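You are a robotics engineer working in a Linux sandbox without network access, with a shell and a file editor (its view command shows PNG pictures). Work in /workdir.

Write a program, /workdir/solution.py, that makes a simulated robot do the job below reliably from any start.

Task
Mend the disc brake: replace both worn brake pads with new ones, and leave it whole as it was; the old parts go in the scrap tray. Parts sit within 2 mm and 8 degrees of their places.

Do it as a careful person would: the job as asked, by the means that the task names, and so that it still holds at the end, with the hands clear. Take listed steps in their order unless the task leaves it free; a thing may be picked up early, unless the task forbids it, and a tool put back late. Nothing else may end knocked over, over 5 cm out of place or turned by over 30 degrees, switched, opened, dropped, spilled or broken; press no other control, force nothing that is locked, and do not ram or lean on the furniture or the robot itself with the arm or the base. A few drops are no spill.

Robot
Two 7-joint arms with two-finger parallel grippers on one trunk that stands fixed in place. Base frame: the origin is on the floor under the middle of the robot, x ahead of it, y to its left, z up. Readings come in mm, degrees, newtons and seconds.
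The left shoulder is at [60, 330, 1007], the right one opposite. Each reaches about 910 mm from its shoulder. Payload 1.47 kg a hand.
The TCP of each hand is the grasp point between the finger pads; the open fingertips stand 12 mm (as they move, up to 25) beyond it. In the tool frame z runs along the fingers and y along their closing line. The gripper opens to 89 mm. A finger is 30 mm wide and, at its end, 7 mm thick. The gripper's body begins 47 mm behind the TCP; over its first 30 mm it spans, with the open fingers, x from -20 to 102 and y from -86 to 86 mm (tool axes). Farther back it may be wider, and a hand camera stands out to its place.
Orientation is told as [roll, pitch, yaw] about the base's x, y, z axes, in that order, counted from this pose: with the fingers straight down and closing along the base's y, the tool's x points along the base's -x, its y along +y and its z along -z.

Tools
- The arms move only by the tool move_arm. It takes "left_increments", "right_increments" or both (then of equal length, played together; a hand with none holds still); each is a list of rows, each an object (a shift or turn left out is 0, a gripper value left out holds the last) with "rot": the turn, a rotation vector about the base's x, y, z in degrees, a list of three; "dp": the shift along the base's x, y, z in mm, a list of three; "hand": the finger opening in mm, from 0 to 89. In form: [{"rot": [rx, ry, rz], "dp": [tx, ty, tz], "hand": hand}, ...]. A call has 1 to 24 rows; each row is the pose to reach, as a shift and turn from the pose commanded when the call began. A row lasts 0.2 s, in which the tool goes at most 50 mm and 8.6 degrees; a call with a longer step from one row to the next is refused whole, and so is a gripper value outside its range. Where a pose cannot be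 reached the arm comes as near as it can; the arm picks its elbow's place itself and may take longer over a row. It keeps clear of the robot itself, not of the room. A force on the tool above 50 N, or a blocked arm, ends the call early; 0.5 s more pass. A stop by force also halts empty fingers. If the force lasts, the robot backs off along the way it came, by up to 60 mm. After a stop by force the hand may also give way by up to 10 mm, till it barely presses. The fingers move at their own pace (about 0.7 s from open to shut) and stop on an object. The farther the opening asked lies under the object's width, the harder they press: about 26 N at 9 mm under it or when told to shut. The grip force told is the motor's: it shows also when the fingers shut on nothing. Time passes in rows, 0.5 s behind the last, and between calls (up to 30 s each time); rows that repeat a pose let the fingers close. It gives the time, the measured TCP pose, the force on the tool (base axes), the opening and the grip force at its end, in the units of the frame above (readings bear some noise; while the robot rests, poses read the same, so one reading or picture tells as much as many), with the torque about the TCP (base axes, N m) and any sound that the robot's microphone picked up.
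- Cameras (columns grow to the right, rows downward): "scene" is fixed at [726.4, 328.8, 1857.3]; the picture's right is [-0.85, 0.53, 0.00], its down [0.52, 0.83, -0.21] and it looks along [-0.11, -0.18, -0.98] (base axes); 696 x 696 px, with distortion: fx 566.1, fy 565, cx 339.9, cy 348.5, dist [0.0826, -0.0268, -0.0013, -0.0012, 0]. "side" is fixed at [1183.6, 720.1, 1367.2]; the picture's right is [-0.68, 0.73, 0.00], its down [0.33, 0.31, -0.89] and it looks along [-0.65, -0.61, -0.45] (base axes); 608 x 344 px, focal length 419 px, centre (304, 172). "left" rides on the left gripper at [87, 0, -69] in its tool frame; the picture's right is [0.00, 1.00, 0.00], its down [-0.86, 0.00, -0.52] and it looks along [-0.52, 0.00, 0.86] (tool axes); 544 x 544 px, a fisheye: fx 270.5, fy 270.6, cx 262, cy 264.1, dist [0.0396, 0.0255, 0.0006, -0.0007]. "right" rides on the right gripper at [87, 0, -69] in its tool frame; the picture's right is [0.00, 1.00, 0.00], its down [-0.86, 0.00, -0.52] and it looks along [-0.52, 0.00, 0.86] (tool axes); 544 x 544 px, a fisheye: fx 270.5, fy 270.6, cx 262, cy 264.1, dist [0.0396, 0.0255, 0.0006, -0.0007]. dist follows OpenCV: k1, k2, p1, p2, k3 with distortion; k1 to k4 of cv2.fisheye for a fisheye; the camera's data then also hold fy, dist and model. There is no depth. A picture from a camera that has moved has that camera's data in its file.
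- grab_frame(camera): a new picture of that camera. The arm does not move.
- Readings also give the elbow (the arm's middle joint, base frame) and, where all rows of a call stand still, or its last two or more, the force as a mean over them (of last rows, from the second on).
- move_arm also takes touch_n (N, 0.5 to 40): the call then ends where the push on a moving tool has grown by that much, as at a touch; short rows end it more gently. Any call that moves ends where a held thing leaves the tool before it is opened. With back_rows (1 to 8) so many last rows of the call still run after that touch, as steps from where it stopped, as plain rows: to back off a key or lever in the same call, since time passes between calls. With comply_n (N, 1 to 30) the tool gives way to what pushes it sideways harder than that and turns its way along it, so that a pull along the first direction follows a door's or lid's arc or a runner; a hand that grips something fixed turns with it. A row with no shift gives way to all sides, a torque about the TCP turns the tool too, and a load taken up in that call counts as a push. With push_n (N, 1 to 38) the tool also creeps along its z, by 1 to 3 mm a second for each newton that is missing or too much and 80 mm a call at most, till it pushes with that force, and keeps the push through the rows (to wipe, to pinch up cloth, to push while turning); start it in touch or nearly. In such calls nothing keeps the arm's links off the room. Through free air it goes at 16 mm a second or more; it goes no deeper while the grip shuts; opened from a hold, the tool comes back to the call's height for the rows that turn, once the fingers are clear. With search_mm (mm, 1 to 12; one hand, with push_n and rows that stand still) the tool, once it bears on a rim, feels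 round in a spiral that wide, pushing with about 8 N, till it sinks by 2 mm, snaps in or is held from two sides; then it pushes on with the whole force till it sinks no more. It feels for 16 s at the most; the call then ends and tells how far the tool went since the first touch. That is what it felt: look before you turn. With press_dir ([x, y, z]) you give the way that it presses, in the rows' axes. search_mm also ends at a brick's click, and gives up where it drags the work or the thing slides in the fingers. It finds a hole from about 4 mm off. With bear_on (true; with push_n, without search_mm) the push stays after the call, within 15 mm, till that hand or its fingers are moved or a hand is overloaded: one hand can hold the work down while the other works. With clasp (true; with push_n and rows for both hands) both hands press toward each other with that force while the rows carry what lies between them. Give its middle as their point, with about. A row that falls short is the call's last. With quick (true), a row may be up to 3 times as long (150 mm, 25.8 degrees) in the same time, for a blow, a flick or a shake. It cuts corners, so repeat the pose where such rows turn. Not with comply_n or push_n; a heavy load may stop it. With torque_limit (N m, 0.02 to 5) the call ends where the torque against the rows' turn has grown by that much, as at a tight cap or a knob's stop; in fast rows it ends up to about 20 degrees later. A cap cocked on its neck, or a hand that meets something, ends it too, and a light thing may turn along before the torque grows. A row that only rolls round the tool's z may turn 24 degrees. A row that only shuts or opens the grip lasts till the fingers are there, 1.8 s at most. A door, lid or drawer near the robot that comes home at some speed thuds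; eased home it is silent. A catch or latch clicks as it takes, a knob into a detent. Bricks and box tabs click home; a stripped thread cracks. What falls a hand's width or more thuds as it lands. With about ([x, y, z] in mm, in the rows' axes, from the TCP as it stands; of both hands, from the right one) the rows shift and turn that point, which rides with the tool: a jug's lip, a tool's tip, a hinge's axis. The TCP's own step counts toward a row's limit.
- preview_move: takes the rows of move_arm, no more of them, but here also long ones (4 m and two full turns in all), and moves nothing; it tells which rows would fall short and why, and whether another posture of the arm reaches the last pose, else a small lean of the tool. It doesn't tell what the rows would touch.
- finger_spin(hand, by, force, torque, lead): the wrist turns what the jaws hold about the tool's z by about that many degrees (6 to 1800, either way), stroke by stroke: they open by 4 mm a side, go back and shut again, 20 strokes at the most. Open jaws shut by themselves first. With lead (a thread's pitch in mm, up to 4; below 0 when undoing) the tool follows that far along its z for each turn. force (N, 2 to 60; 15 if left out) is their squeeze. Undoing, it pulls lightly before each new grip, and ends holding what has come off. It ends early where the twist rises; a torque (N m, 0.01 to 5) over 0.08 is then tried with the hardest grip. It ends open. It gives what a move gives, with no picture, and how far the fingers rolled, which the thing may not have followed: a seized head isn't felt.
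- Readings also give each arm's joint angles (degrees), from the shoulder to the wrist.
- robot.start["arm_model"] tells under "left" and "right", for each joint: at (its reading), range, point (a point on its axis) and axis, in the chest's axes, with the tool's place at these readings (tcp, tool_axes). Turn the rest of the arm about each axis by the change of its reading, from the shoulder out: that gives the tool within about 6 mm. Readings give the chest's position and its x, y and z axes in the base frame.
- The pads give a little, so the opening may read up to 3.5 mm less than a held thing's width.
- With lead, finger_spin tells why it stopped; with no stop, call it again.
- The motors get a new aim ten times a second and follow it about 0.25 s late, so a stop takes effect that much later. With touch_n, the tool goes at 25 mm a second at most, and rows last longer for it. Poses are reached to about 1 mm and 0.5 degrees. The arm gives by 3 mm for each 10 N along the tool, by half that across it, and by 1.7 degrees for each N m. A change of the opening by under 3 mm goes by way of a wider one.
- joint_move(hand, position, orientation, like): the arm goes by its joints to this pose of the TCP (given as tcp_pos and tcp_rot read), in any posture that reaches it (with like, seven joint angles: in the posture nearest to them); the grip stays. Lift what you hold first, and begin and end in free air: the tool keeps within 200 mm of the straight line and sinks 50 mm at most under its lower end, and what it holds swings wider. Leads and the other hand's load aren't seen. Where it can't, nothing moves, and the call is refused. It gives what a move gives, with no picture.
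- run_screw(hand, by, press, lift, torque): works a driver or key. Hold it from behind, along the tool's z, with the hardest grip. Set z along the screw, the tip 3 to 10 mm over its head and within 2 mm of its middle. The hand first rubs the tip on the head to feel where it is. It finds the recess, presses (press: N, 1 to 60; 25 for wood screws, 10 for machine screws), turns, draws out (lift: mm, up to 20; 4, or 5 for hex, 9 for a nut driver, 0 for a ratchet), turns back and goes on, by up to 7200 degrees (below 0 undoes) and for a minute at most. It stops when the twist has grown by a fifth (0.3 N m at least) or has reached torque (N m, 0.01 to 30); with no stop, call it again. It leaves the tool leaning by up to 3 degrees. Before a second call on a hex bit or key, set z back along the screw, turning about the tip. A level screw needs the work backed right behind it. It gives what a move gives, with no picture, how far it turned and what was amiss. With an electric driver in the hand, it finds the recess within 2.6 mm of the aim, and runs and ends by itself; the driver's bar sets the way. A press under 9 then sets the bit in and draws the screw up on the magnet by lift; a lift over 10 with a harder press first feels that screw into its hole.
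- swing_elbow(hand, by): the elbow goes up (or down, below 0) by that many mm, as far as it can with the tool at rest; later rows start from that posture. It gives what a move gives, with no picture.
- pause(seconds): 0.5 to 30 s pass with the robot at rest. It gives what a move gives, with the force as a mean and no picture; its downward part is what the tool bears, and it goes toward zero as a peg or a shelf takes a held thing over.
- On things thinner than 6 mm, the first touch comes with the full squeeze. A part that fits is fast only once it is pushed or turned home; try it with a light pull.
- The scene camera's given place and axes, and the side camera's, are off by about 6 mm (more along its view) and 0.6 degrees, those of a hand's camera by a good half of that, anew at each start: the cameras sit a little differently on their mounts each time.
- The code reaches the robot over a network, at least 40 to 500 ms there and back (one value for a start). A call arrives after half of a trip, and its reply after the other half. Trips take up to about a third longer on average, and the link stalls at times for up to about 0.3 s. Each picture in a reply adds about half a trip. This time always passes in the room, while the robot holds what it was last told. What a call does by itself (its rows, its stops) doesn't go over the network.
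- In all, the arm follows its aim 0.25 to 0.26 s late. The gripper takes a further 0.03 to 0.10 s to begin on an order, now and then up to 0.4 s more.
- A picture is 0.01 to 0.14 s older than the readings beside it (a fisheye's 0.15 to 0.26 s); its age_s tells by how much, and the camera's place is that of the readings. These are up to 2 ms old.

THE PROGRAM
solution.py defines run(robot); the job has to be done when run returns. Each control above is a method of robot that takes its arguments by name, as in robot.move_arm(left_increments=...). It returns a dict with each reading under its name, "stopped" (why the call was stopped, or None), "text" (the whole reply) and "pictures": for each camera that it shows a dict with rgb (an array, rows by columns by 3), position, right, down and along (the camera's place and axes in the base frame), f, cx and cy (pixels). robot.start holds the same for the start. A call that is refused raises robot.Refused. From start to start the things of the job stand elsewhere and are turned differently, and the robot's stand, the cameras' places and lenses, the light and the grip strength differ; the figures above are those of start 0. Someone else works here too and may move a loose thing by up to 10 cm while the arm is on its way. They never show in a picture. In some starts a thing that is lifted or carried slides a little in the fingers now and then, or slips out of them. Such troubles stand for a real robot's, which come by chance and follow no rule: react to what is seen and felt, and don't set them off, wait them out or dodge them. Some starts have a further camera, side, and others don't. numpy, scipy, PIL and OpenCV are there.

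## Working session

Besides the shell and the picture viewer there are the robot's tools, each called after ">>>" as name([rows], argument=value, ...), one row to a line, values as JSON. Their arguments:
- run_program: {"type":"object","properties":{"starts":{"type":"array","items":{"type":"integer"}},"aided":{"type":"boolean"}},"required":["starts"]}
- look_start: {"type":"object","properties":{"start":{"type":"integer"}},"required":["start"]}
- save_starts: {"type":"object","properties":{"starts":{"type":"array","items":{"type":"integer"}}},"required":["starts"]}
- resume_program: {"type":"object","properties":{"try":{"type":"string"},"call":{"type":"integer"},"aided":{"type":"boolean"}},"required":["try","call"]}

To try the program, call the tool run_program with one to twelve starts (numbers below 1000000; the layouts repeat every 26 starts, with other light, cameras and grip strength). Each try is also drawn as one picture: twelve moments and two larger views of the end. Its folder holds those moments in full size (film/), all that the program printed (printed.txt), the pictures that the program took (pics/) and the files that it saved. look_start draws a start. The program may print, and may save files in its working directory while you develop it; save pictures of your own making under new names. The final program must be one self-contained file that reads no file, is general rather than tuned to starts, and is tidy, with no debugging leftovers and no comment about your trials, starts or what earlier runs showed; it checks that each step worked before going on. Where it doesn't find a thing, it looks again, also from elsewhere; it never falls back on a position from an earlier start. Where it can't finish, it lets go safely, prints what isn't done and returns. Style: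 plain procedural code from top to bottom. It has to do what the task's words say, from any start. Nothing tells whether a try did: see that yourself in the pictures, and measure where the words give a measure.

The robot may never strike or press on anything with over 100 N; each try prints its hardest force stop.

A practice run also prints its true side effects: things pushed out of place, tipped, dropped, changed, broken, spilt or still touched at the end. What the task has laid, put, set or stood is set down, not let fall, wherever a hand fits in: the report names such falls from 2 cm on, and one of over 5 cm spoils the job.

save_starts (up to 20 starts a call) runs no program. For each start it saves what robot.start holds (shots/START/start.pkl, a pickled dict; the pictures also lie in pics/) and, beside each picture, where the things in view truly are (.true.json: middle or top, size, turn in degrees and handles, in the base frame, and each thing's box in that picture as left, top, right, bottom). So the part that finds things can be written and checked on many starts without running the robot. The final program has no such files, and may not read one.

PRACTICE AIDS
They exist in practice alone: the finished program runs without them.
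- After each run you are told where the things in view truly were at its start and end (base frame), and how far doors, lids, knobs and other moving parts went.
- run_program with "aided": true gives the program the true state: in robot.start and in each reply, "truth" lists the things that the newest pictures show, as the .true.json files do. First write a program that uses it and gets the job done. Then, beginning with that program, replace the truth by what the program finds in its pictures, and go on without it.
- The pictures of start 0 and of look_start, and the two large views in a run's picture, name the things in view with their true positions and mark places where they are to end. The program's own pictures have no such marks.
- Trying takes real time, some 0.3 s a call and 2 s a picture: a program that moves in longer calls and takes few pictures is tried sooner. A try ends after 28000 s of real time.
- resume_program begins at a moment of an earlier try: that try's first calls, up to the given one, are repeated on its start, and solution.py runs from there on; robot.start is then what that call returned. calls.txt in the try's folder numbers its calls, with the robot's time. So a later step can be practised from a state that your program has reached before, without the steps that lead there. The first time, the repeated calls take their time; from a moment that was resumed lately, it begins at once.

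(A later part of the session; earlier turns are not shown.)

View /workdir/runs/032_start161/film.png

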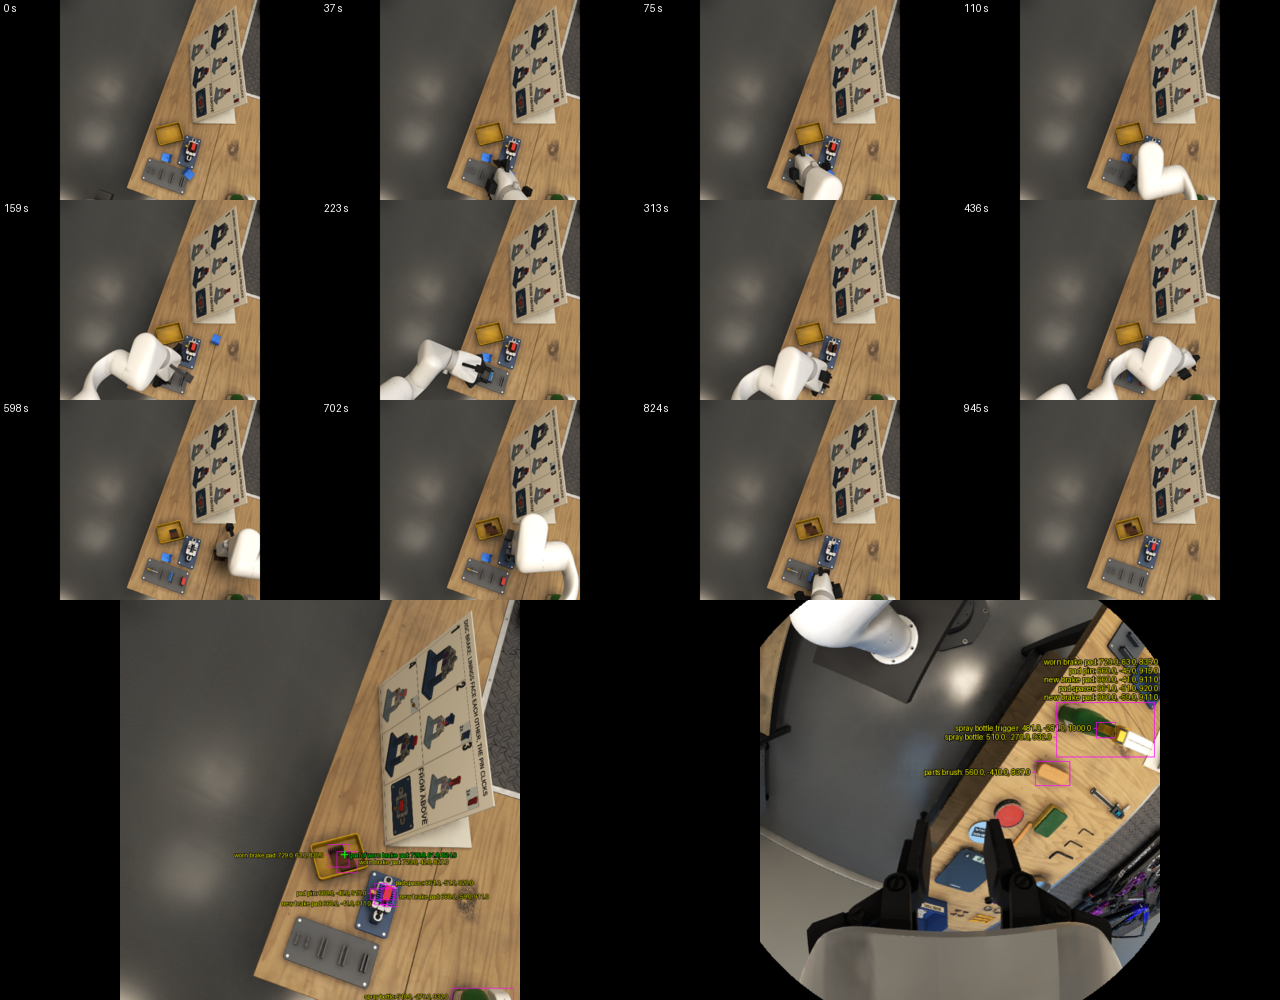

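```bash
cd /workdir; cat src/j_handle.py src/k_run.py
```

```text
# ---------------------------------------------------------------- handling a part

def look_over(points):
    """Fresh views of the bench round the points, from the fixed camera and from high above."""
    views = []
    for point in points:
        views.append(look(point[None], (400, 470, 540), views))
    return views + [take_picture("scene")]


def tray_has_moved(view):
    """Whether the view shows bare bench where the tray should be."""
    points = carry(world["tray"], spots(8, (-50, 50, -35, 35, 6, 6)))
    pixels = project(view, points)
    in_the_way = join(surroundings(["tray"]), placed(view["tool"], load_of(view["camera"])))
    shown = inside(view, pixels) * sample(view["free"], pixels) * ~hidden(points, eye_pose(view)[:3, 3], grown(in_the_way, 3))
    return shown @ sample(colour_map(view, "wood"), pixels) > 0.1 * shown.sum() + 3


def follow_tray():
    """Find the tray anew; what lay in it has gone along."""
    before, contents = world["tray"], [name for name in world["parts"] if seat_of(name)["place"] == "tray"]
    look_round(["tray"], [take_picture("scene")])
    move = max(world["tray"] @ EITHER_WAY @ inverse(before), key=lambda move: move[0, 0])
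    world["parts"].update({name: move @ world["parts"][name] for name in contents})


def take_in(name, pose):
    """Note the part's pose as it was seen, but for what its seat or the bench settles better than pictures do."""
    if name == "spacer":
        pose = max(pose @ EITHER_WAY, key=lambda twin: twin[:3, 0] @ world["parts"][name][:3, 0])
    world["parts"][name] = pose
    world["unsure"].discard(name)
    seat, head = seat_of(name), PARTS[name]["grips"][0, :3, 3]
    if abs(seat.get("rise", np.inf)) < 2.5:
        x, y, _ = (carry(inverse(seat["home"]) @ pose, head) - head) * (seat["place"] == "rack")
        world["parts"][name] = seat["home"] @ (shift(x) if name == "pin" else shift(0, y) @ turn(Y, np.degrees(x / head[2])))
    x, y, _ = carry(pose, middle_of(name))
    for rest in lying(name, shift(x, y, world["bench"]), PARTS[name]["rests"], np.degrees(np.arctan2(-pose[0, 1], pose[1, 1]))):
        offset, twist = difference(pose, rest)
        if length(offset) < 2 and length(twist) < 3:
            world["parts"][name] = rest


def find(name):
    """Take a close look at the part: where it is thought to be, or else wherever its colour shows.

    The farther a thing lies from where the part should be, the better it has to fit.
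    """
    known, rejected, overview = name in world["parts"], [], world["survey"]
    centre = near = carry(world["parts"][name], middle_of(name)) if known else world["rack"][:3, 3]
    for search in range(6):
        if search % 2:
            overview = look_over(carry(world["brake"], [[-60, -110, 0], [60, 0, 0], [-60, 90, 0]]))
        if search or not known:
            near = likeliest_place(name, overview, centre, 380, rejected)
        if near is None:
            continue
        views = []
        for _ in range(3):
            if not attempt(lambda: views.append(look(near + spots(12, (-18, 18, -18, 18, 0, 8)), (130, 170, 220), views, [name]))):
                break
        if any(tray_has_moved(view) for view in views):
            follow_tray()
        spot, fits = likeliest_place(name, views, near, 28), [(None, 0)]
        while spot is not None and len(fits) < 5 and fits[-1][1] < 0.85:
            fits.append(locate(name, views, spot))
            spot = carry(fits[-1][0], middle_of(name)) if fits[-1][1] > 0.2 else spot
        pose, quality = max(fits, key=lambda fit: fit[1])
        if quality > 0.33 + known * max(length(near - centre) - 120, 0) / 600:
            return take_in(name, pose)
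        rejected.append(near)
    raise Trouble("the %s is nowhere to be seen" % name)


def gripping(hand):
    grasp = world[hand]["grasp"]
    return grasp["width"] - 4.5 < opening_of(hand) < grasp["opening"] - 4 and world["readings"][hand + "_gripper_force"] > 8


def let_go(hand):
    """Open the fingers; what they held is taken to be where they are, till it has been looked at."""
    name, grasp = world[hand]["holds"], world[hand]["grasp"]
    world["parts"][name] = tool_pose(hand) @ inverse(grasp["tool"])
    world["unsure"].add(name)
    world[hand]["holds"] = None
    set_opening(hand, grasp["opening"])


def withdraw(hand, poses, force):
    """Go back from a seat to free air. A part that sticks at three tries, or slips, is left behind."""
    for pose in poses[1:]:
        for pull in range(6):
            if slide(hand, pose, step=3 if pull else 5, rest=0, touch_n=force + 2 * pull):
                break
            if world[hand]["holds"] and (pull == 2 or not gripping(hand)):
                let_go(hand)
        else:
            raise Trouble("the %s hand is caught" % hand)


def take(name, way):
    """Grip the part and bring it to free air."""
    hand, grasp, (home, start, hover) = way["hand"], way["grasp"].copy(), way["poses"]
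    use(hand)
    set_opening(hand, grasp["opening"])
    travel(hand, way["joints"], hover)
    world["unsure"].add(name)
    if way["seat"]["place"] != "brake" and shows(name, picture_at_rest(hand), world["parts"][name]) < -0.15:
        raise Trouble("the %s is no longer where it was" % name)
    if slide(hand, start, step=4, rest=0, touch_n=3):
        slide(hand, home, step=2, touch_n=3)
    offset, twist = difference(np.eye(4), inverse(home) @ tool_pose(hand))
    if length(offset) < 2:
        grasp["tool"] = grasp["tool"] @ nudge(np.append(offset, twist) * [1, 0, 1, 0, 1, 0])
        world[hand].update(holds=name, grasp=grasp, tries=0)
        world["snapped"] = False
        set_opening(hand, max(grasp["width"] - 12, 0))
        if not gripping(hand):
            let_go(hand)
    withdraw(hand, way["poses"], 20 if way["seat"]["place"] == "brake" else 10)
    if world[hand]["holds"] != name or not gripping(hand):
        raise Trouble("the %s did not come away in the fingers" % name)
    world["unsure"].discard(name)


def measure_hold(hand, view):
    """See whether the part has plainly slid in the fingers, and if so take its new place there. Returns how far it went."""
    name, grasp = world[hand]["holds"], world[hand]["grasp"]
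    pivot, pose = view["tool"] @ shift(0, 0, tip_length(grasp["width"]) - 5), view["tool"] @ inverse(grasp["tool"])
    slid = pivot @ nudge(slip_seen(name, view, pivot, inverse(pivot) @ pose) * [1, 0, 1, 0, 1, 0]) @ inverse(pivot) @ pose
    ends = [PARTS[name]["lead"], PARTS[name]["grips"][0, :3, 3]]
    moved = carry(slid, ends) - carry(pose, ends)
    if length(np.cross(moved, unit(carry(pose, ends) - eye_pose(view)[:3, 3]))).max() < 1.2:
        return 0.0
    grasp["tool"] = inverse(slid) @ view["tool"]
    return length(moved).max()


def feel_in(hand, home, seat):
    """Bring the held part home; where it meets a rim, lift it a little and try beside that. True once it is in.

    The arm ends each move a little off its aim, so the middle of the search is tried again and again. Only a part that has
    entered is pushed firmly: it may rub, and the pin has to line up the holes and snap into its catch.
    """
    def shortfall():
        return (tool_pose(hand)[:3, 3] - home[:3, 3]) @ axis

    axis, grid = unit(seat["out"]), combinations(range(-4, 5), (0, -1, 1) if seat["steps"][1].any() else (0,)).T
    pattern = grid[np.argsort(length(grid * [1, 1.8]), kind="stable")] @ seat["steps"]
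    pattern = np.concatenate([pattern[:1], pattern[:3], pattern[:19]])
    centre, tried, deepest, short = np.zeros(3), 0, np.inf, length(seat["out"])
    for _ in range(45):
        beside = centre + pattern[tried]
        if deepest < np.inf:
            slide(hand, shift(*2.5 * axis) @ world[hand]["aim"], rest=0)
            slide(hand, shift(*beside + axis * (short + 2.5)) @ home, rest=1, touch_n=6)
        slide(hand, shift(*beside - 2.5 * axis) @ home, step=1.2, touch_n=min(3.5 + tried / 4, 8))
        if shortfall() < seat["entered"] and gripping(hand) and (shortfall() > 1.3 or seat["place"] == "brake"):
            slide(hand, shift(*beside - seat["push"] / 4 * axis) @ home, step=1.2, touch_n=seat["push"] * min(0.6 + tried / 20, 1))
        short = shortfall()
        if short < 1.3 or not gripping(hand):
            return gripping(hand)
        if short < deepest - 1.5 < np.inf:
            centre, tried = (beside + tool_pose(hand)[:3, 3] - home[:3, 3] - short * axis) / 2, 0
        tried, deepest = tried + 1, min(short, deepest)
        if tried == len(pattern) or (short < 4 and tried > 3):
            break
    return short < 4


def put(name, way):
    """Carry the held part to its seat, set it in, let go and leave."""
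    hand, seat = way["hand"], way["seat"]
    world[hand]["tries"] += 1
    travel(hand, way["joints"], way["poses"][2])
    view = picture_at_rest(hand)
    if not gripping(hand):
        raise Trouble("the %s has slipped out" % name)
    if seat["place"] == "tray" and tray_has_moved(view):
        follow_tray()
        raise Trouble("the tray is no longer where it was")
    if measure_hold(hand, view) > 5:
        raise Trouble("the %s has slid in the fingers" % name)
    poses = seat["pose"] @ world[hand]["grasp"]["tool"] @ inverse(way["poses"][0]) @ way["poses"]
    down = slide(hand, poses[1], step=4, rest=0, touch_n=3)
    if down and seat["steps"] is not None:
        down = feel_in(hand, poses[0], seat)
    elif down:
        down = not slide(hand, shift(0, 0, -15) @ poses[0], step=1.2, touch_n=2.5) and tool_pose(hand)[2, 3] < poses[0][2, 3] + 7
    if down or not gripping(hand):
        let_go(hand)
    withdraw(hand, poses, 20)
    if not down:
        raise Trouble("the %s did not go into its place" % name)
    if seat["place"] == "brake" and shows(name, picture_at_rest(hand), seat["pose"]) > 0:
        take_in(name, seat["pose"])


def drag(name, first, last):
    """Set the shut fingers lightly on the part and draw it along to where there is room to grip it."""
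    hand, poses = first["hand"], first["poses"]
    use(hand)
    set_opening(hand, 0)
    travel(hand, first["joints"], poses[2])
    world["unsure"].add(name)
    touched = slide(hand, poses[1], step=4, rest=0, touch_n=3) and not slide(hand, shift(0, 0, -8) @ poses[0], step=1.2, touch_n=2)
    sunk = shift(0, 0, tool_pose(hand)[2, 3] - poses[0][2, 3])
    if touched and slide(hand, sunk @ last["poses"][0], step=3, push_n=4, press_dir=[0, 0, -1]):
        poses, world[hand]["aim"], world["parts"][name] = last["poses"], tool_pose(hand), last["seat"]["path"][10]
    withdraw(hand, poses, 10)
    set_opening(hand, 40)
    if poses is first["poses"]:
        raise Trouble("the %s could not be dragged" % name)


def is_in(name, place):
    """Whether the part was seen to be in the place; the pin must also have been heard to snap into the brake."""
    if holder_of(name) or name in world["unsure"] or ((name, place) == ("pin", "brake") and not world["snapped"]):
        return False
    seat = seat_of(name)
    return seat["place"] == place and seat.get("rise", 0) < 2.5


def bring(name, place):
    """Move the part, by as many transfers as it takes, till it is seen to be in the place."""
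    setbacks = 0
    for _ in range(16):
        if name in world["unsure"]:
            find(name)
        if is_in(name, place):
            return
        if setbacks > 6:
            break
        taking, putting = next_transfer(name, place, min(setbacks, 3))
        if "path" in putting["seat"]:
            attempt(drag, name, taking, putting)
            setbacks += 1
        elif not ((taking is None or attempt(take, name, taking)) and attempt(put, name, putting)):
            setbacks += 1
            world["readings"] = world["robot"].pause(seconds=1)
            if holder_of(name) and not gripping(holder_of(name)):
                let_go(holder_of(name))
    raise Trouble("the %s could not be brought to the %s" % (name, place))


# ---------------------------------------------------------------- the job

def search_brake(views):
    """Find the brake roughly: in the first views, or else with the arms out of the way and from the hands."""
    for hand in HANDS:
        rise = world["bench"] + TALLEST + 60 - tool_pose(hand)[2, 3]
        if rise > 0:
            slide(hand, shift(0, 0, rise) @ tool_pose(hand))
    for hand, x, y in [("right", 520, -100), ("right", 480, -420), ("left", 520, 100), ("left", 480, 420), (None, 0, 0)]:
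        brake = find_brake(views)[0]
        if brake is not None:
            return set_brake(brake)
        if hand:
            use(hand)
            views += [look_at(hand, np.array([[x, y, world["bench"]]]), (480, 540, 600)), take_picture("scene")]
    raise Trouble("the brake is nowhere to be seen")


def survey(views):
    """Find the fixtures, choose the working hand, and gauge its camera on the bolts of brake and rack."""
    search_brake(views)
    spans = {hand: length(world["brake"][:3, 3] - world[hand]["points"][0]) - 15 * (hand == "right") for hand in HANDS}
    use("right" if spans["right"] < 620 else min(spans, key=spans.get))
    views = views + [take_picture("scene")]
    overview = look_round(FINDERS, views)
    world["surveyed"] = True
    brake = find_brake(views + overview)[0]
    if brake is not None:
        set_brake(brake)
    world["survey"] = overview + gauge(world["hand"])
    seat_old_parts()
    balance(views[-1:])
    world["tray"] = next(pose for pose in (find_tray(world["survey"])[0], world["tray"]) if pose is not None)


def prepare(robot):
    """Look the bench over, and put new pads away that lie where the pin and the spacer are to wait."""
    survey(wake(robot))
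    for name in NEW_PADS:
        find(name)
    waiting = join(*[placed(fixture_seats(name, "rack")[0]["pose"], part_boxes(name)) for name in ("pin", "spacer")])
    for name in NEW_PADS:
        if clearance(placed(world["parts"][name][None], part_boxes(name)), waiting)[0] < 14:
            attempt(bring, name, "rack")
            set_down(world["hand"])


def set_down(hand):
    """Be rid of what the hand holds: in the rack, on the bench, or else on whatever is below."""
    name = world[hand]["holds"]
    for place in ("rack", "bench", "bench"):
        if world[hand]["holds"]:
            attempt(lambda: put(name, next_transfer(name, place, 1)[1]))
    if world[hand]["holds"]:
        above = world[hand]["aim"]
        slide(hand, shift(0, 0, world["bench"] - above[2, 3]) @ above, step=4, touch_n=3)
        let_go(hand)
        slide(hand, above, step=4, touch_n=10)


def work_through(steps):
    """Take the steps in turn and strike off those that are done. If one new pad can't be fitted yet, the other goes first."""
    failures = 0
    while steps and failures < 4:
        if attempt(bring, *steps[0]):
            steps.pop(0)
            continue
        failures += 1
        set_down(world["hand"])
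        world["unsure"].add(steps[0][0])
        if {name for name, _ in steps[:2]} == set(NEW_PADS):
            steps[:2] = steps[1::-1]


def leave():
    """Set down whatever is held, and take the hand away from the bench."""
    hand = world["hand"]
    set_down(hand)
    for _ in range(3):
        if attempt(stand_by, hand):
            break
        slide(hand, shift(0, 0, 40) @ world[hand]["aim"], step=5, touch_n=8)


def run(robot):
    steps = [("pin", "rack"), ("spacer", "rack"), *[(name, "tray") for name in WORN_PADS],
             *[(name, "brake") for name in NEW_PADS], ("spacer", "brake"), ("pin", "brake")]
    if attempt(prepare, robot):
        attempt(work_through, steps)
    attempt(leave)
    if steps:
        print("Not done:", ", ".join("%s to the %s" % step for step in steps))
    else:
        print("The brake has its new pads, and the worn ones are in the scrap tray.")
```

```bash
cd /workdir; cat src/e_pictures.py src/f_find.py src/g_survey.py
```

```text
# ---------------------------------------------------------------- pictures

def make_view(camera, picture):
    place = carry(tool_pose(camera), world[camera]["lens"]) if camera in HANDS else picture["position"]
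    view = dict(picture, camera=camera, given=shift(*place))
    axes = np.stack([picture["right"], picture["down"], picture["along"]], 1)
    view["given"][:3, :3] = Rotation.from_matrix(axes).as_matrix()
    view["focal"] = np.array([picture["f"], picture.get("fy", picture["f"])])
    view["centre"] = np.array([picture["cx"], picture["cy"]])
    view["tone"] = 16 * np.sqrt(picture["rgb"].astype(np.float32))
    view["log"] = np.log(cv2.GaussianBlur(picture["rgb"].astype(np.float32), (0, 0), 0.7) + 8)
    view["robot"] = join(*[placed(tool_pose(hand), gripper(opening_of(hand))[:11]) if hand == camera else whole_arm(hand)
                           for hand in HANDS])
    rows, columns = picture["rgb"].shape[:2]
    grid = combinations(range(2, rows, 4), range(2, columns, 4)).T[:, ::-1]
    free = ~covers(view, grid, view["robot"]) & (rays(view, grid) @ view["given"][:3, 2] > 0.42)
    view["free"] = cv2.resize(np.uint8(free).reshape(len(range(2, rows, 4)), -1), (columns, rows), interpolation=cv2.INTER_NEAREST)
    return view


def take_picture(camera):
    return make_view(camera, world["robot"].grab_frame(camera=camera)["pictures"][camera])


def eye_pose(view, mount=None):
    if view["camera"] not in HANDS:
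        return view["given"]
    return view["given"] @ nudge(world[view["camera"]]["mount"] if mount is None else mount)


def fisheye_radius(view, angle):
    return angle * np.polyval([*view["dist"][::-1], 1], angle ** 2)


def distorted(view, flat):
    k1, k2, p1, p2, k3 = view.get("dist", np.zeros(5))
    square = (flat ** 2).sum(-1, keepdims=True)
    return flat * (np.polyval([k3, k2, k1, 1], square) + 2 * (flat @ [p2, p1])[..., None]) + square * [p2, p1]


def project(view, points, mount=None):
    """Pixels of points; those outside the lens's field land far off the picture."""
    local = carry(inverse(eye_pose(view, mount)), points)
    radius = length(local[..., :2])[..., None] + 1e-9
    angle = np.arctan2(radius, local[..., 2:])
    if view.get("model") == "fisheye":
        flat = local[..., :2] / radius * fisheye_radius(view, angle)
    else:
        flat = np.where(angle < 1.05, distorted(view, local[..., :2] / radius * np.tan(np.minimum(angle, 1.05))), 99.0)
    return flat * view["focal"] + view["centre"]


def rays(view, pixels):
    flat = (np.asarray(pixels, float) - view["centre"]) / view["focal"]
    if view.get("model") == "fisheye":
        table = np.linspace(0, 1.5, 1500)
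        angle = np.interp(length(flat), fisheye_radius(view, table), table)[:, None]
        local = np.hstack([unit(flat) * np.sin(angle), np.cos(angle)])
    else:
        straight = flat
        for _ in range(6):
            straight = straight + flat - distorted(view, straight)
        local = unit(np.hstack([straight, np.ones((len(flat), 1))]))
    return local @ eye_pose(view)[:3, :3].T


def on_level(view, pixels, height):
    """Where the pixels' rays meet a level plane."""
    eye, directions = eye_pose(view)[:3, 3], rays(view, pixels)
    return eye + directions * (height - eye[2]) / np.minimum(directions[:, 2:], -1e-3)


def inside(view, pixels, border=4):
    return ((pixels > border) & (pixels < np.array(view["rgb"].shape[1::-1]) - 1 - border)).all(-1)


def sample(image, pixels, how=cv2.INTER_LINEAR):
    count = pixels.size // 2
    table = np.resize(pixels.astype(np.float32), (count // 256 + 1, 256, 2)) if count else np.zeros((1, 1, 2), np.float32)
    values = cv2.remap(image, table, None, how, borderMode=cv2.BORDER_REPLICATE)
    return values.reshape((-1,) + image.shape[2:])[:count].reshape(pixels.shape[:-1] + image.shape[2:])


def box_points(boxes, index, where):
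    chosen = boxes[index]
    return (chosen[:, :3, :3] @ (where * chosen[:, 3, :3])[..., None])[..., 0] + chosen[:, :3, 3]


def outer_edges(boxes):
    """Spots along the solid's outer edges: their box, their place in it (-1 to 1) and the edge's axis."""
    index, where, axes = [], [], []
    for k, axis, corner in itertools.product(range(len(boxes)), range(3), itertools.product((-1, 1), repeat=2)):
        count = int(np.clip(boxes[k, 3, axis] * 1.3, 1, 14))
        for along in ((np.arange(count) + 0.5) / count - 0.5) * 1.6:
            index.append(k)
            where.append(np.insert(np.array(corner, float), axis, along))
            axes.append(axis)
    index, where, axes = np.array(index), np.array(where), np.array(axes)
    outer = np.ones(len(index), bool)
    for side in (1, 2):
        step = 0.3 * np.eye(3)[(axes + side) % 3] - 0.2 * np.eye(3)[(axes - side) % 3]
        beside = box_points(boxes, index, where * (1 + step / boxes[index, 3, :3]))
        local = np.einsum("nmc,mca->nma", beside[:, None] - boxes[:, :3, 3], boxes[:, :3, :3])
        outer &= ~(np.abs(local) < boxes[:, 3, :3]).all(2).any(1)
    return index[outer], where[outer], axes[outer]


def covers(view, pixels, boxes):
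    enter, leave = trace(eye_pose(view)[:3, 3], rays(view, pixels), boxes)
    return ((enter < leave) & (leave > 0)).any(1)


def outline(view, boxes, points, directions, others):
    """Which of the edge spots lie in sight on the solid's outline, with their pixels and normals."""
    pixels = project(view, points)
    normals = unit(project(view, points + 0.2 * directions) - pixels)[:, ::-1] * [-1, 1]
    shown = inside(view, pixels) & ~hidden(points, eye_pose(view)[:3, 3], join(boxes, others, view["robot"]))
    shown &= covers(view, pixels + 0.3 * normals, boxes) != covers(view, pixels - 0.3 * normals, boxes)
    return np.nonzero(shown)[0], pixels[shown], normals[shown]


def find_edges(view, pixels, normals, reach):
    """The picture's edge within reach of each pixel along its normal, and whether there is one."""
    tangents = normals[:, ::-1] * [-1, 1]
    offsets = np.arange(-reach - 1, reach + 1.01, 0.25)
    lines = pixels[:, None] + normals[:, None] * offsets[:, None]
    profile = sum(sample(view["tone"], lines + side * tangents[:, None], cv2.INTER_CUBIC) for side in (-1, 0, 1)) / 3
    slope, offsets = length(profile[:, 4:] - profile[:, :-4]), offsets[2:-2]
    best = (slope * np.exp(-0.5 * (offsets / reach) ** 2)).argmax(1)
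    peak = slope[np.arange(len(best)), best]
    weights = np.maximum(slope - 0.6 * peak[:, None], 0) * (np.abs(offsets - offsets[best, None]) < 1.3)
    offset = (weights @ offsets) / (weights.sum(1) + 1e-9)
    return pixels + normals * offset[:, None], (peak > 7) & (best > 0) & (best < len(offsets) - 1)


def fit_edges(views, model, values, stiffness, others, reaches=(4, 3, 2, 1.5, 1.5)):
    """Adjust values, each drawn to zero by its stiffness, till the edges of the boxes model(values) lie on those in the pictures.

    Returns the values and the share of the edges in view that were met.
    """
    index, where, axes = outer_edges(model(values))
    for reach in reaches:
        boxes, errors, rates, in_view = model(values), [], [], 0
        points = box_points(boxes, index, where)
        varied = np.array([box_points(model(values + step), index, where) for step in 0.1 * np.eye(len(values))])
        for view in views:
            shown, pixels, normals = outline(view, boxes, points, boxes[index, :3, axes], others)
            edges, found = find_edges(view, pixels, normals, reach)
            errors.append(((pixels - edges) * normals).sum(1)[found])
            rates.append(((project(view, varied[:, shown]) - pixels) * normals).sum(2)[:, found] / 0.1)
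            in_view += len(shown)
        errors, rates, change = np.concatenate(errors), np.hstack(rates), np.zeros(len(values))
        for _ in range(10):
            weighted = rates / (1 + (4 * (errors + change @ rates) / reach) ** 2)
            change = -np.linalg.solve(weighted @ rates.T + np.diag(stiffness), weighted @ errors + stiffness * values)
        values = values + change
    return values, (np.abs(errors + change @ rates) < 0.6).sum() / max(in_view, 40)

# ---------------------------------------------------------------- finding the fixtures

def tints(logs):
    """Redness, blueness and, with less weight, brightness of log colours."""
    return logs @ np.array([[1, 0, 0], [-1, -1, 0.4], [0, 1, 0]], np.float32)


def colour_map(view, colour):
    """How surely, from 0 to 1, each pixel has this colour."""
    red, green, blue = np.moveaxis(view["log"] - world["casts"].get(view["camera"], 0), 2, 0)
    lead = {"red": np.minimum(red - green - 0.62, red - blue - 0.55),
            "brown": np.min([2 * (red - green - 0.145) - 0.9 * (green - blue), 0.85 - red + green, green - blue + 0.08], 0),
            "black": 2.7 - view["log"].max(2),
            "yellow": np.minimum(green - blue - 0.62, 0.4 - np.abs(red - green - 0.15)),
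            "wood": np.minimum(3 * (0.16 - np.abs(red - green - 0.2)), 2 * (0.22 - np.abs(green - blue - 0.35))),
            "green": np.minimum(green - red - 0.2, green - blue - 0.15),
            "dull blue": blue - red - 0.32,
            "blue": np.maximum(blue - red - 0.92, np.minimum(blue - red - 0.22, 3 * (blue - 5.38)))}[colour]
    return np.clip(0.5 + lead / 0.3, 0, 1)


def balance(views):
    """Take the colour cast of the views' camera from the bench round the fixtures."""
    points, logs = carry(world["brake"], spots(12, (-170, 90, -190, 100, 0, 0))), []
    for view in views:
        pixels = project(view, points)
        shown = inside(view, pixels) * sample(view["free"], pixels) * ~hidden(points, eye_pose(view)[:3, 3], grown(surroundings()[1:], 5))
        logs.extend(sample(view["log"], pixels)[shown > 0])
    if len(logs) > 40:
        casts = np.array(logs) - np.log(np.array(WOOD) + 8)
        world["casts"][views[0]["camera"]] = np.float32(np.median(casts - casts[:, 1:2], 0))


def colour_patches(view, colour, height, smallest, largest):
    """Middles of the patches of this colour, taken to be at this height, whose size in mm² fits."""
    _, _, stats, middles = cv2.connectedComponentsWithStats(np.uint8(colour_map(view, colour) > 0.5))
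    if len(middles) < 2:
        return np.empty((0, 3))
    points = on_level(view, middles[1:], height)
    areas = stats[1:, 4] * (length(points - eye_pose(view)[:3, 3]) / view["f"]) ** 2
    return points[(areas > smallest) & (areas < largest) & (length(points[:, :2]) < 1300)]


def standing(places):
    """Poses on the bench from rows of x, y and yaw."""
    places = np.asarray(places, float)
    return shift(places[..., 0], places[..., 1], world["bench"]) @ turn(Z, places[..., 2])


def likeness(views, marks, poses, face=None):
    """How well each pose of a colour pattern agrees with the views: the correlations, summed."""
    points, expected = carry(poses, marks[0]), tints(marks[1])
    total = np.zeros(len(poses))
    for view in views:
        pixels = project(view, points)
        weights = (inside(view, pixels) * sample(view["free"], pixels))[..., None]
        count = weights.sum(1, keepdims=True) + 1e-6
        seen, meant = ((values - (values * weights).sum(1, keepdims=True) / count) * weights
                       for values in (tints(sample(view["log"], pixels)), expected))
        spread = ((seen ** 2).sum((1, 2)) + 0.02 * count.ravel()) * ((expected - expected.mean(0)) ** 2).sum()
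        score = np.maximum((seen * meant).sum((1, 2)), 0) / np.sqrt(spread)
        if face is not None:
            score *= (unit(eye_pose(view)[:3, 3] - points.mean(1)) * (poses[:, :3, :3] @ face)).sum(1) > 0.1
        total += score ** 3
    return total ** (1 / 3)


def best_place(views, patterns, places, step, face=None):
    """The place (x, y, yaw), at or near one of those given, at which the patterns fit best; and how well."""
    if not len(places):
        return None, 0.0
    moves = combinations((0, -1, 1), (0, -1, 1), (0, -1, 1)).T * step
    for keep, scale in ((8, 1), (6, 0.6), (4, 0.6), (2, 0.3), (1, 0.3), (1, 0.15), (1, 0)):
        scores = np.concatenate([np.mean([likeness(views, marks, standing(some), face) for marks in patterns], 0)
                                 for some in np.array_split(places, len(places) // 500 + 1)])
        order = np.argsort(-scores)[:keep]
        best, places = places[order[0]], np.unique((places[order, None] + scale * moves).reshape(-1, 3), axis=0)
    return best, scores.max()


def places_from_colour(views, colour, height, sizes, yaws):
    points = np.concatenate([colour_patches(view, colour, world["bench"] + height, *sizes) for view in views])
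    return np.array([(x, y, yaw) for x, y, _ in points for yaw in yaws])


def find_brake(views):
    places = places_from_colour(views, "red", 122, (60, 1500), range(-180, 180, 8))
    place, score = best_place(views, [BRAKE_PATTERN, RACK_PATTERN], places, (6, 6, 4))
    return (standing(place), score) if score > 0.6 else (None, score)


def find_tray(views):
    places = places_from_colour(views, "yellow", 18, (1500, 20000), range(0, 180, 10))
    place, score = best_place(views, [TRAY_PATTERN], places, (12, 12, 6))
    if score < 0.6:
        return None, score
    shapes = [dict(view, tone=60 * colour_map(view, "yellow")[..., None]) for view in views if view["camera"] in HANDS]
    change = fit_edges(shapes, lambda change: placed(standing(place + change), TRAY_LOOKS), np.zeros(3), np.full(3, 0.003),
                       placed(world["brake"], BRAKE), (20, 14, 8, 5, 3, 2))[0]
    return standing(place + change), score


def find_bottle(views):
    places = np.concatenate([places_from_colour(views, "green", height, (500, 15000), [0]).reshape(-1, 3) for height in (70, 110)])
    place, score = best_place(views, [BOTTLE_PATTERN], places, (15, 15, 0))
    return (standing(place), score) if score > 0.6 else (None, score)


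def find_leaflet(views):
    brake = world["brake"]
    x, y, yaw = combinations(range(-300, 301, 20), range(200, 601, 20), range(-120, -59, 8))
    places = np.c_[carry(brake, np.c_[x, y, 0 * x])[:, :2], yaw + np.degrees(np.arctan2(brake[1, 0], brake[0, 0]))]
    place, score = best_place(views, [LEAFLET_PATTERN], places, (12, 12, 4), face=-BOARD[:3, 1])
    return (standing(place), score) if score > 0.45 else (None, score)


def find_bolt(view, point, reach):
    """Pixel of the bright bolt head within reach of the point, or None."""
    steps = np.arange(-3 * (reach + 5), 3 * (reach + 5) + 1) / 3
    x, y = np.meshgrid(steps, steps)
    pixels = project(view, point + np.stack([x, y, 0 * x], -1))
    patch = sample(view["rgb"].min(2).astype(np.float32), pixels, cv2.INTER_CUBIC)
    middle = slice(3 * reach, -3 * reach)
    disc = np.clip(5 - 1.5 * np.hypot(x, y)[middle, middle], 0, 1).astype(np.float32)
    scores = cv2.matchTemplate(patch, disc, cv2.TM_CCOEFF_NORMED)
    row, column = np.unravel_index(scores.argmax(), scores.shape)
    if scores[row, column] < 0.72 or min(row, column) == 0 or max(row, column) == 6 * reach:
        return None
    fine = [(after - before) / (4 * peak - 2 * before - 2 * after)
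            for before, peak, after in (scores[row, column - 1:column + 2], scores[row - 1:row + 2, column])]
    pixel = project(view, point + np.append((np.array([column, row]) + fine) / 3 - reach, 0))
    return pixel if inside(view, pixel, 12) else None


def calibrate(hand, views):
    """Fit the camera's mount and, unless they are known, the places of brake and rack to the eight bolts. True if they agree."""
    def fixtures(values):
        brake = world["brake"] @ shift(*values[6:9]) @ turn(Z, values[9])
        return brake, brake @ inverse(world["brake"]) @ world["rack"] @ shift(*values[10:12]) @ turn(Z, values[12])

    def bolts(values):
        return np.concatenate([carry(pose, BOLTS[name]) for name, pose in zip(BOLTS, fixtures(values))])

    values, stiffness = np.zeros(13), np.repeat([0.03, 0.3, 0.01, 0.5, 0.01, 0.6, 1.2], [3, 3, 2, 1, 1, 2, 1])
    stiffness[6:] += 10 * world[other_hand(hand)]["gauged"]
    for reach in (12, 6, 2):
        points, found = bolts(values), []
        standing_there = join(*map(placed, fixtures(values), (BRAKE, RACK)))
        for view in views:
            shown = ~hidden(points, eye_pose(view)[:3, 3], join(view["robot"], standing_there))
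            found += [(view, k, find_bolt(view, points[k], reach)) for k in np.nonzero(shown)[0]]
        found = [entry for entry in found if entry[2] is not None]

        def misses(trial):
            heads = bolts(trial)
            return np.concatenate([project(view, heads[k], trial[:6]) - pixel for view, k, pixel in found] + [stiffness * trial])

        result = least_squares(misses, values, loss="soft_l1" if reach > 6 else "cauchy", f_scale=reach / 5)
        values = result.x
        world[hand]["mount"] = values[:6]
    met = np.array([k for _, k, _ in found], int)[length(result.fun[:-13].reshape(-1, 2)) < 0.9]
    if min((met < 4).sum(), (met >= 4).sum()) < 8 or len(set(met)) < 6:
        world[hand]["mount"] = np.zeros(6)
        return False
    world["brake"], world["rack"] = fixtures(values)
    world["bench"] = world["brake"][2, 3]
    return True


# ---------------------------------------------------------------- looking round

def angle_between(first, second):
    return np.degrees(np.arccos(np.clip((unit(first) * unit(second)).sum(-1), -1, 1)))


def look_at(hand, points, distances, earlier=(), without=()):
    """Picture the points from one of the distances, from a side unlike those of the earlier views."""
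    middle = points.mean(0)
    yaw, lean, roll, aim, distance = combinations(range(0, 360, 20), (-40, -20, 0, 20, 40), (-25, 0, 25), (5, 28), distances)
    tools = shift(*middle) @ turn(Z, yaw) @ turn(Y, lean) @ turn(X, roll) @ DOWNWARD
    tools = tools @ shift(*-(world[hand]["lens"] + distance[:, None] * (turn(Y, -aim)[:, :3, 2])).T)
    fixed, load = obstacles(hand), load_of(hand)
    tools = tools[clearance(placed(tools, load), fixed) > FREE_AIR + 6]
    joints, reached = postures(hand, tools)
    reached &= arm_clearance(hand, joints, load, fixed) > FREE_AIR + 6
    tools, joints = tools[reached], joints[reached]
    eyes = carry(tools, world[hand]["lens"][None])[:, 0]
    in_the_way = surroundings(without) if world["surveyed"] else join()
    scores = 3 - 3 * hidden(points, eyes[:, None], in_the_way).mean(1) - length(eyes - middle) / min(distances)
    scores -= np.abs(joints - joints_of(hand)).max(1) / 400 + (angle_between(eyes - middle, Z) / 60) ** 4
    scores += np.minimum(limit_margin(hand, joints), 15) / 60
    scores += np.min([np.minimum(angle_between(eyes - middle, view["given"][:3, 3] - middle), 45) / 30
                      + np.minimum(length(difference(view["tool"], tools)[1]), 80) / 100 for view in earlier] or [0], 0)
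    for choice in np.argsort(-scores)[:6]:
        if route(hand, joints[choice]) is not None:
            travel(hand, joints[choice])
            return picture_at_rest(hand)
    raise Trouble("the %s hand finds no place to look from" % hand)


def picture_at_rest(hand):
    world["readings"] = world["robot"].pause(seconds=0.5)
    return dict(take_picture(hand), tool=tool_pose(hand))


def set_brake(pose):
    world["brake"], world["rack"] = pose, pose @ RACK_BESIDE_BRAKE
    seat_old_parts()


def seat_old_parts():
    world["parts"].update(zip(WORN_PADS, world["brake"] @ SEATS["brake", "pad"][0]))
    world["parts"].update({name: world["brake"] @ SEATS["brake", name][0][0] for name in ("spacer", "pin")})


def bolt_points():
    return np.concatenate([carry(world[name], points) for name, points in BOLTS.items()])


def wake(robot):
    """Take in the robot's build and state. Returns the first views."""
    start = robot.start
    chest = shift(*start["chest position"])
    chest[:3, :3] = Rotation.from_matrix(np.array(start["chest axes"]).T).as_matrix()
    world.update(robot=robot, readings=start, chest=chest, bench=BENCH_HEIGHT, hand=None,
                 parts={}, casts={}, margin=FREE_AIR, unsure=set(), surveyed=False, snapped=False)
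    for hand in HANDS:
        world[hand] = build_arm(start["arm_model"][hand], chest)
        world[hand].update(aim=tool_pose(hand), lens=carry(inverse(tool_pose(hand)), start["pictures"][hand]["position"]))
    return [make_view(camera, picture) for camera, picture in start["pictures"].items()]


def gauge(hand):
    """Picture the bolts of brake and rack from more and more sides, till the hand's camera is gauged. Returns the views."""
    views = []
    while len(views) < 9:
        views.append(look_at(hand, bolt_points(), (210, 260, 330), views))
        brake = find_brake(views)[0] if len(views) in (5, 7) and not world[other_hand(hand)]["gauged"] else None
        if brake is not None:
            set_brake(brake)
        if len(views) >= 5 and calibrate(hand, views):
            world[hand]["gauged"] = True
            balance(views)
            return views
    raise Trouble("the %s hand can't make out the bolts of brake and rack" % hand)


def use(hand):
    """Make this the working hand; the other stands by."""
    if world["hand"] != hand:
        world["hand"] = hand
        attempt(stand_by, other_hand(hand))
        if world["surveyed"] and not world[hand]["gauged"]:
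            attempt(gauge, hand)


def look(points, distances, earlier=(), without=()):
    """Picture the points with the working hand or, if that can't and is empty, with the other."""
    try:
        return look_at(world["hand"], points, distances, earlier, without)
    except Trouble:
        if world[world["hand"]]["holds"]:
            raise
        use(other_hand(world["hand"]))
        return look_at(world["hand"], points, distances, earlier, without)


FINDERS = {"tray": find_tray, "bottle": find_bottle, "leaflet": find_leaflet}


def look_round(names, views):
    """Find the named things that stand round the brake, looking from more places while one of them is missing."""
    views, looks = list(views), []
    for x, y in ((0, -60), (0, 130), (130, -60), (-110, 30), (120, 200), (60, -180), (-90, 200)):
        looks.append(look(carry(world["brake"], [[x, y, 40]]), (420, 480, 540), looks))
        if len(looks) >= 3:
            found = {name: FINDERS[name](views + looks)[0] for name in names}
            if all(pose is not None for pose in found.values()):
                break
    if found["tray"] is None:
        raise Trouble("the scrap tray is nowhere to be seen")
    world.update(found)
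    return looks
```

```bash
cd /workdir; cat tail_dbg.py; cat t28.py; cat dev.py | head -80; ls runs/032_start161 runs/032_start161/pics | head -60
```

```text
import pickle, time, sys
np.set_printoptions(precision=2,suppress=True,linewidth=200)
LOG=[];TR={}
def _t(): return '%6.1f'%world['readings']['t']
def _B(P):
    return inverse(world['brake'])@P
def _pd(P):
    L=_B(P);return '%s x%s z%s'%(L[:3,3].round(2),L[:3,0].round(2),L[:3,2].round(3))
def _slim(v): return {k:x for k,x in v.items() if k not in('tone','log')}
def _snap(): 
    import copy
    return copy.deepcopy({k:(v if k!='readings' else {a:b for a,b in v.items() if a!='pictures'}) for k,v in world.items() if k not in('robot','dbg','survey')})
def _wrap(name,after=None,before=None):
    f=globals()[name]
    def g(*a,**k):
        if before: before(*a,**k)
        t0=time.process_time();r=f(*a,**k)
        if after: after(r,time.process_time()-t0,*a,**k)
        return r
    globals()[name]=g
def _slide(r,dt,hand,target,**k):
    R=world['readings'];heard=[l for l in R['text'].split('\n') if 'heard' in l]
    if 'brake' in world and (not r or heard or k.get('opening',99)<opening_of(hand)-2 or VERB):
        e=world['brake'][:3,:3].T@(tool_pose(hand)[:3,3]-target[:3,3])
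        print(_t(),'   slide',_B(tool_pose(hand))[:3,3],'err',e,'F',(world['brake'][:3,:3].T@R[hand+'_contact_force']).round(1),'w',opening_of(hand),R[hand+'_gripper_force'],k.get('touch_n',''),('T' if "row's line" in R['stopped'] else R['stopped'][:200]) if not r else '',*heard)
VERB=False
_wrap('slide',_slide)
def _gd(name,g):
    gr=PARTS[name]['grips'];T=g['tool']
    k=min([k for k in range(len(gr)) if abs(2*gr[k,3,1]-g['width'])<.01],key=lambda k:length(carry(inverse(T),gr[k,:3,3])-[0,0,20]))
    G=inverse(np.vstack([gr[k,:3],[0,0,0,1]]))@T;c=inverse(G)[:3,3]
    return 'g%d th%d%s b%.0f a%.0f'%(k,round(np.degrees(np.arctan2(-G[0,2],-G[2,2]))),'f' if G[1,1]<0 else '',tip_length(g['width'])-c[2],c[0])
_wrap('next_transfer',lambda r,dt,name,place,whim:print(_t(),'PLAN',name,'->',r[1]['seat']['place'],r[1]['hand'],_gd(name,r[1]['grasp']) if r[1]['grasp']['width'] else 'DRAG',_pd(r[1]['seat']['pose']),'m%.0f cpu%.0f'%(world['margin'],dt)))
def _loc(r,dt,name,views,near):
    LOG.append(dict(kind='locate',name=name,views=[_slim(v) for v in views],pose=r[0],quality=r[1],world=_snap()))
    print(_t(),'  locate',name,_pd(r[0]),'q%.2f cpu%.0f'%(r[1],dt))
_wrap('locate',_loc)
_Q=[]
_wrap('polish',lambda r,dt,*a:_Q.append(r[1]))
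def _slip(r,dt,name,view,pivot,mounting):
    P=pivot@nudge(r)@mounting;F=[(0,_Q[-1-k]) for k in range(7)][::-1];lead=PARTS[name]['lead']
    LOG.append(dict(kind='hold',name=name,views=[_slim(view)],pose=P,quality=F[0][1],world=_snap()))
    print(_t(),'  hold',name,r[[0,1,2,4]].round(1),'lead',(world['brake'][:3,:3].T@(carry(P,lead)-carry(pivot@mounting,lead))).round(1),'q%.2f/%.2f'%(F[0][1],max(f[1] for f in F)))
_wrap('slip_seen',_slip)
_wrap('measure_hold',lambda r,dt,*a:r and print('         applied %.1f'%r))
def _shows(r,dt,name,view,pose):
    LOG.append(dict(kind='shows',name=name,views=[_slim(view)],pose=pose,quality=r,world=_snap()));print(_t(),'  shows',name,'%.2f'%r)
_wrap('shows',_shows)
_wrap('follow_tray',lambda r,dt:print(_t(),'TRAY MOVED',_pd(world['tray'])))
_wrap('survey',lambda r,dt,v:print(_t(),'SURVEY',world['hand'],world['brake'][:3,3],[(n,None if world[n] is None else _B(world[n])[:2,3].round()) for n in FINDERS],'cpu%.0f'%dt))
def attempt(action,*arguments):
    import traceback
    try: action(*arguments)
    except Exception as trouble:
        print(_t(),'Setback:',trouble)
        if not isinstance(trouble,Trouble): print('BUG',traceback.format_exc())
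        return False
    return True
_run=run
class _Proxy:
    def __init__(s,r): s.r=r
    def __getattr__(s,k): return getattr(s.r,k)
    def joint_move(s,**k):
        try: return s.r.joint_move(**k)
        except s.r.Refused as e: print(_t(),'REFUSED',joints_of(k['hand']).round(),np.round(k['like']),e);raise
def run(robot):
    try: _run(_Proxy(robot))
    finally:
        print('END',_t())
        print(('\n'+' '*99)*22)
        pickle.dump(dict(log=LOG,world=_snap(),survey=[_slim(v) for v in world.get('survey',[])]),open('log.pkl','wb'))
from dev import *
import sys
run=sys.argv[1]; sel=[int(a) for a in sys.argv[2:]]
ims=[]
if not sel:
    L=pickle.load(open(glob.glob(f'runs/{run}/log.pkl')[0],'rb'))
    print(' | '.join('%d %s %s %.2f t%.0f'%(i,e['kind'],e['name'],e['quality'],e['world']['readings']['t']) for i,e in enumerate(L['log'])));sys.exit()
for i in sel:
    e=entry(run,i)
    for v in e['views']:
        n=e['name'];P=e['pose'];c=M.carry(P,M.middle_of(n)+(8*M.X if n=='pin' else 0))
        b=M.placed(P,M.PARTS[n]['looks']);w=[]
        if e['kind']=='hold':
            h=v['camera'];P0=v['tool']@M.inverse(M.world[h]['grasp']['tool']);w=[M.placed(P0,M.part_boxes(n))]
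        v2=dict(v);cm=M.colour_map(v,M.PARTS[n]['colour']);v2['rgb']=np.uint8(np.stack([cm*255,v['free']*80,v['free']*80],-1))
        o=M.surroundings([n])
        ims.append(np.vstack([closeup(v,c,75,320,boxes=[b],others=o,text='%d %s'%(i,e['kind'])),closeup(v2,c,75,320,boxes=[b],others=o,wires=w,gamma=1)]))
save('v/a.png',grid(ims,min(5,len(ims))))
import lib, numpy as np, cv2, itertools
from lib import start, frame_true, save, grid, loadpic
np.set_printoptions(precision=2,suppress=True,linewidth=200)
def wire(im,c,boxes,col,scale=1,off=(0,0)):
    for b in boxes:
        for ax in range(3):
            for s in itertools.product((-1,1),repeat=2):
                w=np.zeros((8,3));w[:,ax]=np.linspace(-1,1,8);w[:,[a for a in range(3) if a!=ax]]=s
                P=(w*b[3,:3])@b[:3,:3].T+b[:3,3]
                if ((P-c['position'])@c['along']).min()<10: continue
                uv=(lib.project(c,P)+.5)*scale-.5+off
                if np.abs(uv).max()<5000: cv2.polylines(im,[np.int32(uv*8)],False,col,1,cv2.LINE_AA,3)
import main as M
def oldview(path,tool=None,opening=89):
    c=loadpic(path); cam=c.get('camera') or path.split('_')[-1][:-4]
    g=M.shift(*c['position']); g[:3,:3]=M.Rotation.from_matrix(np.stack([c['right'],c['down'],c['along']],1)).as_matrix()
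    t=g@M.inverse(CAM)
    M.tool_pose=lambda h:t; M.opening_of=lambda h:opening
    return M.make_view(cam,c)
CAM=M.shift(87.,0,-69); CAM[:3,:3]=M.Rotation.from_matrix(np.array([[0,1,0],[-0.856,0,-0.517],[-0.517,0,0.856]]).T).as_matrix()
def asdict(v):
    e=M.eye_pose(v); c=dict(v); c['position']=e[:3,3]; c['right'],c['down'],c['along']=e[:3,:3].T; return c
def closeup(v,target,mm=70,size=480,boxes=(),others=None,gamma=0.6,wires=(),text=None):
    c=asdict(v); target=np.array(target,float); d=np.linalg.norm(c['position']-target)
    w=lib.virt(c,target,-c['down'],size*d/mm,(size,size)); im=(255*(w['rgb']/255.)**gamma).astype(np.uint8)
    for b in boxes:
        i,wh,ax=M.outer_edges(b); P=M.box_points(b,i,wh)
        P=P[M.outline(v,b,P,b[i,:3,ax],M.join() if others is None else others)[0]]
        for u in lib.project(w,P) if len(P) else []:
            if abs(u).max()<5000: cv2.circle(im,(int(u[0]*8),int(u[1]*8)),int(8*size/400),(255,255,0),-1,cv2.LINE_AA,3)
    for b in wires: wire(im,w,b,(0,255,0))
    if text: cv2.putText(im,text,(3,16),0,0.5,(255,255,255),1,cv2.LINE_AA)
    return im
def boot(s):
    st=start(s);W=M.world;W.clear();W['readings']=st;W['bench']=820.
    chest=M.shift(*st['chest position']);chest[:3,:3]=np.array(st['chest axes']).T;W['chest']=chest
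    for h in M.HANDS: W[h]=M.build_arm(st['arm_model'][h],chest)
    return st
def yawof(T): return np.degrees(np.arctan2(T[1,0],T[0,0]))
def wrap(a,p=360): return (a+p/2)%p-p/2
def alltruth(s):
    d={}
    for k in (s%26,s%26+26):
        if k<46:
            for n,v in frame_true(k)[2].items():
                if len(v)>len(d.get(n,[])): d[n]=v
    return d
import pickle, glob
def loadlog(run):
    L=pickle.load(open(glob.glob(f'/workdir/runs/{run}/log.pkl')[0],'rb'))
    M.world.clear();M.world.update(L['world'])
    for k,vs in L.items():
        if k in('world','truth'): continue
        for v in vs: M.develop(v) if hasattr(M,'develop') else v.update(tone=16*np.sqrt(v['rgb'].astype(np.float32)),log=np.log(cv2.GaussianBlur(v['rgb'].astype(np.float32),(0,0),0.7)+8))
    return L
def truebrake(s):
    O,a,d=frame_true(s%26); return M.shift(*O,820.)@M.turn(M.Z,a)
def logof(s): return loadlog(('013' if s in(0,2,3,4,5,6,7,8,9,10) else '014' if s<18 else '015')+'_start%d'%s)
def truepads(L): return [t for t in L['truth'] if t['name']=='new brake pad'][:2]
def fullworld(s):
    L=logof(s);W=M.world;W['parts']={};rack=W['rack'];M.set_brake(W['brake']);W['rack']=rack
    R={**pickle.load(open('/workdir/p0.pkl','rb')),**pickle.load(open('/workdir/p1.pkl','rb'))}
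    for i,n in enumerate(M.NEW_PADS): W['parts'][n]=R[s,i]
    for h in M.HANDS: W[h]['holds']=None;W[h]['links']=M.build_arm(start(s)['arm_model'][h],W['chest'])['links']
    W['hand']=L['cal'][0]['camera'];W['survey']=L['over'][1:]+L['cal']
    return L
    
def gdesc(name,g):
    gr=M.PARTS[name]['grips'];T=g['tool']
    ks=[k for k in range(len(gr)) if abs(2*gr[k,3,1]-g['width'])<.01]
    k=min(ks,key=lambda k:np.linalg.norm(M.carry(M.inverse(T),gr[k,:3,3])-[0,0,20]))
    G=M.inverse(np.vstack([gr[k,:3],[0,0,0,1]]))@T;c=M.inverse(G)[:3,3]
    return 'g%d th%d%s b%.0f a%.0f'%(k,round(np.degrees(np.arctan2(-G[0,2],-G[2,2]))),'f' if G[1,1]<0 else '',M.tip_length(g['width'])-c[2],c[0])
def truefurniture(L):
    W=M.world
    for t in L['truth']:
        if t['name']=='scrap tray': W['tray']=M.shift(*t['centre'][:2],820.)@M.turn(M.Z,t['yaw'])
def stripped():
    W=M.world
    for n in M.WORN_PADS: W['parts'].pop(n)
runs/032_start161:
calls.txt
film
film.png
log.pkl
pics
printed.txt
solution.py

runs/032_start161/pics:
000_left.json
000_left.png
000_right.json
000_right.png
000_scene.json
000_scene.png
000_side.json
000_side.png
003_scene.json
003_scene.png
006_right.json
006_right.png
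010_right.json
010_right.png
014_right.json
014_right.png
019_right.json
019_right.png
023_right.json
023_right.png
028_right.json
028_right.png
032_right.json
032_right.png
037_right.json
037_right.png
042_right.json
042_right.png
046_right.json
046_right.png
049_right.json
049_right.png
053_right.json
053_right.png
056_right.json
056_right.png
062_right.json
062_right.png
068_right.json
068_right.png
080_right.json
080_right.png
090_right.json
090_right.png
093_right.json
093_right.png
097_right.json
097_right.png
104_left.json
104_left.png
```

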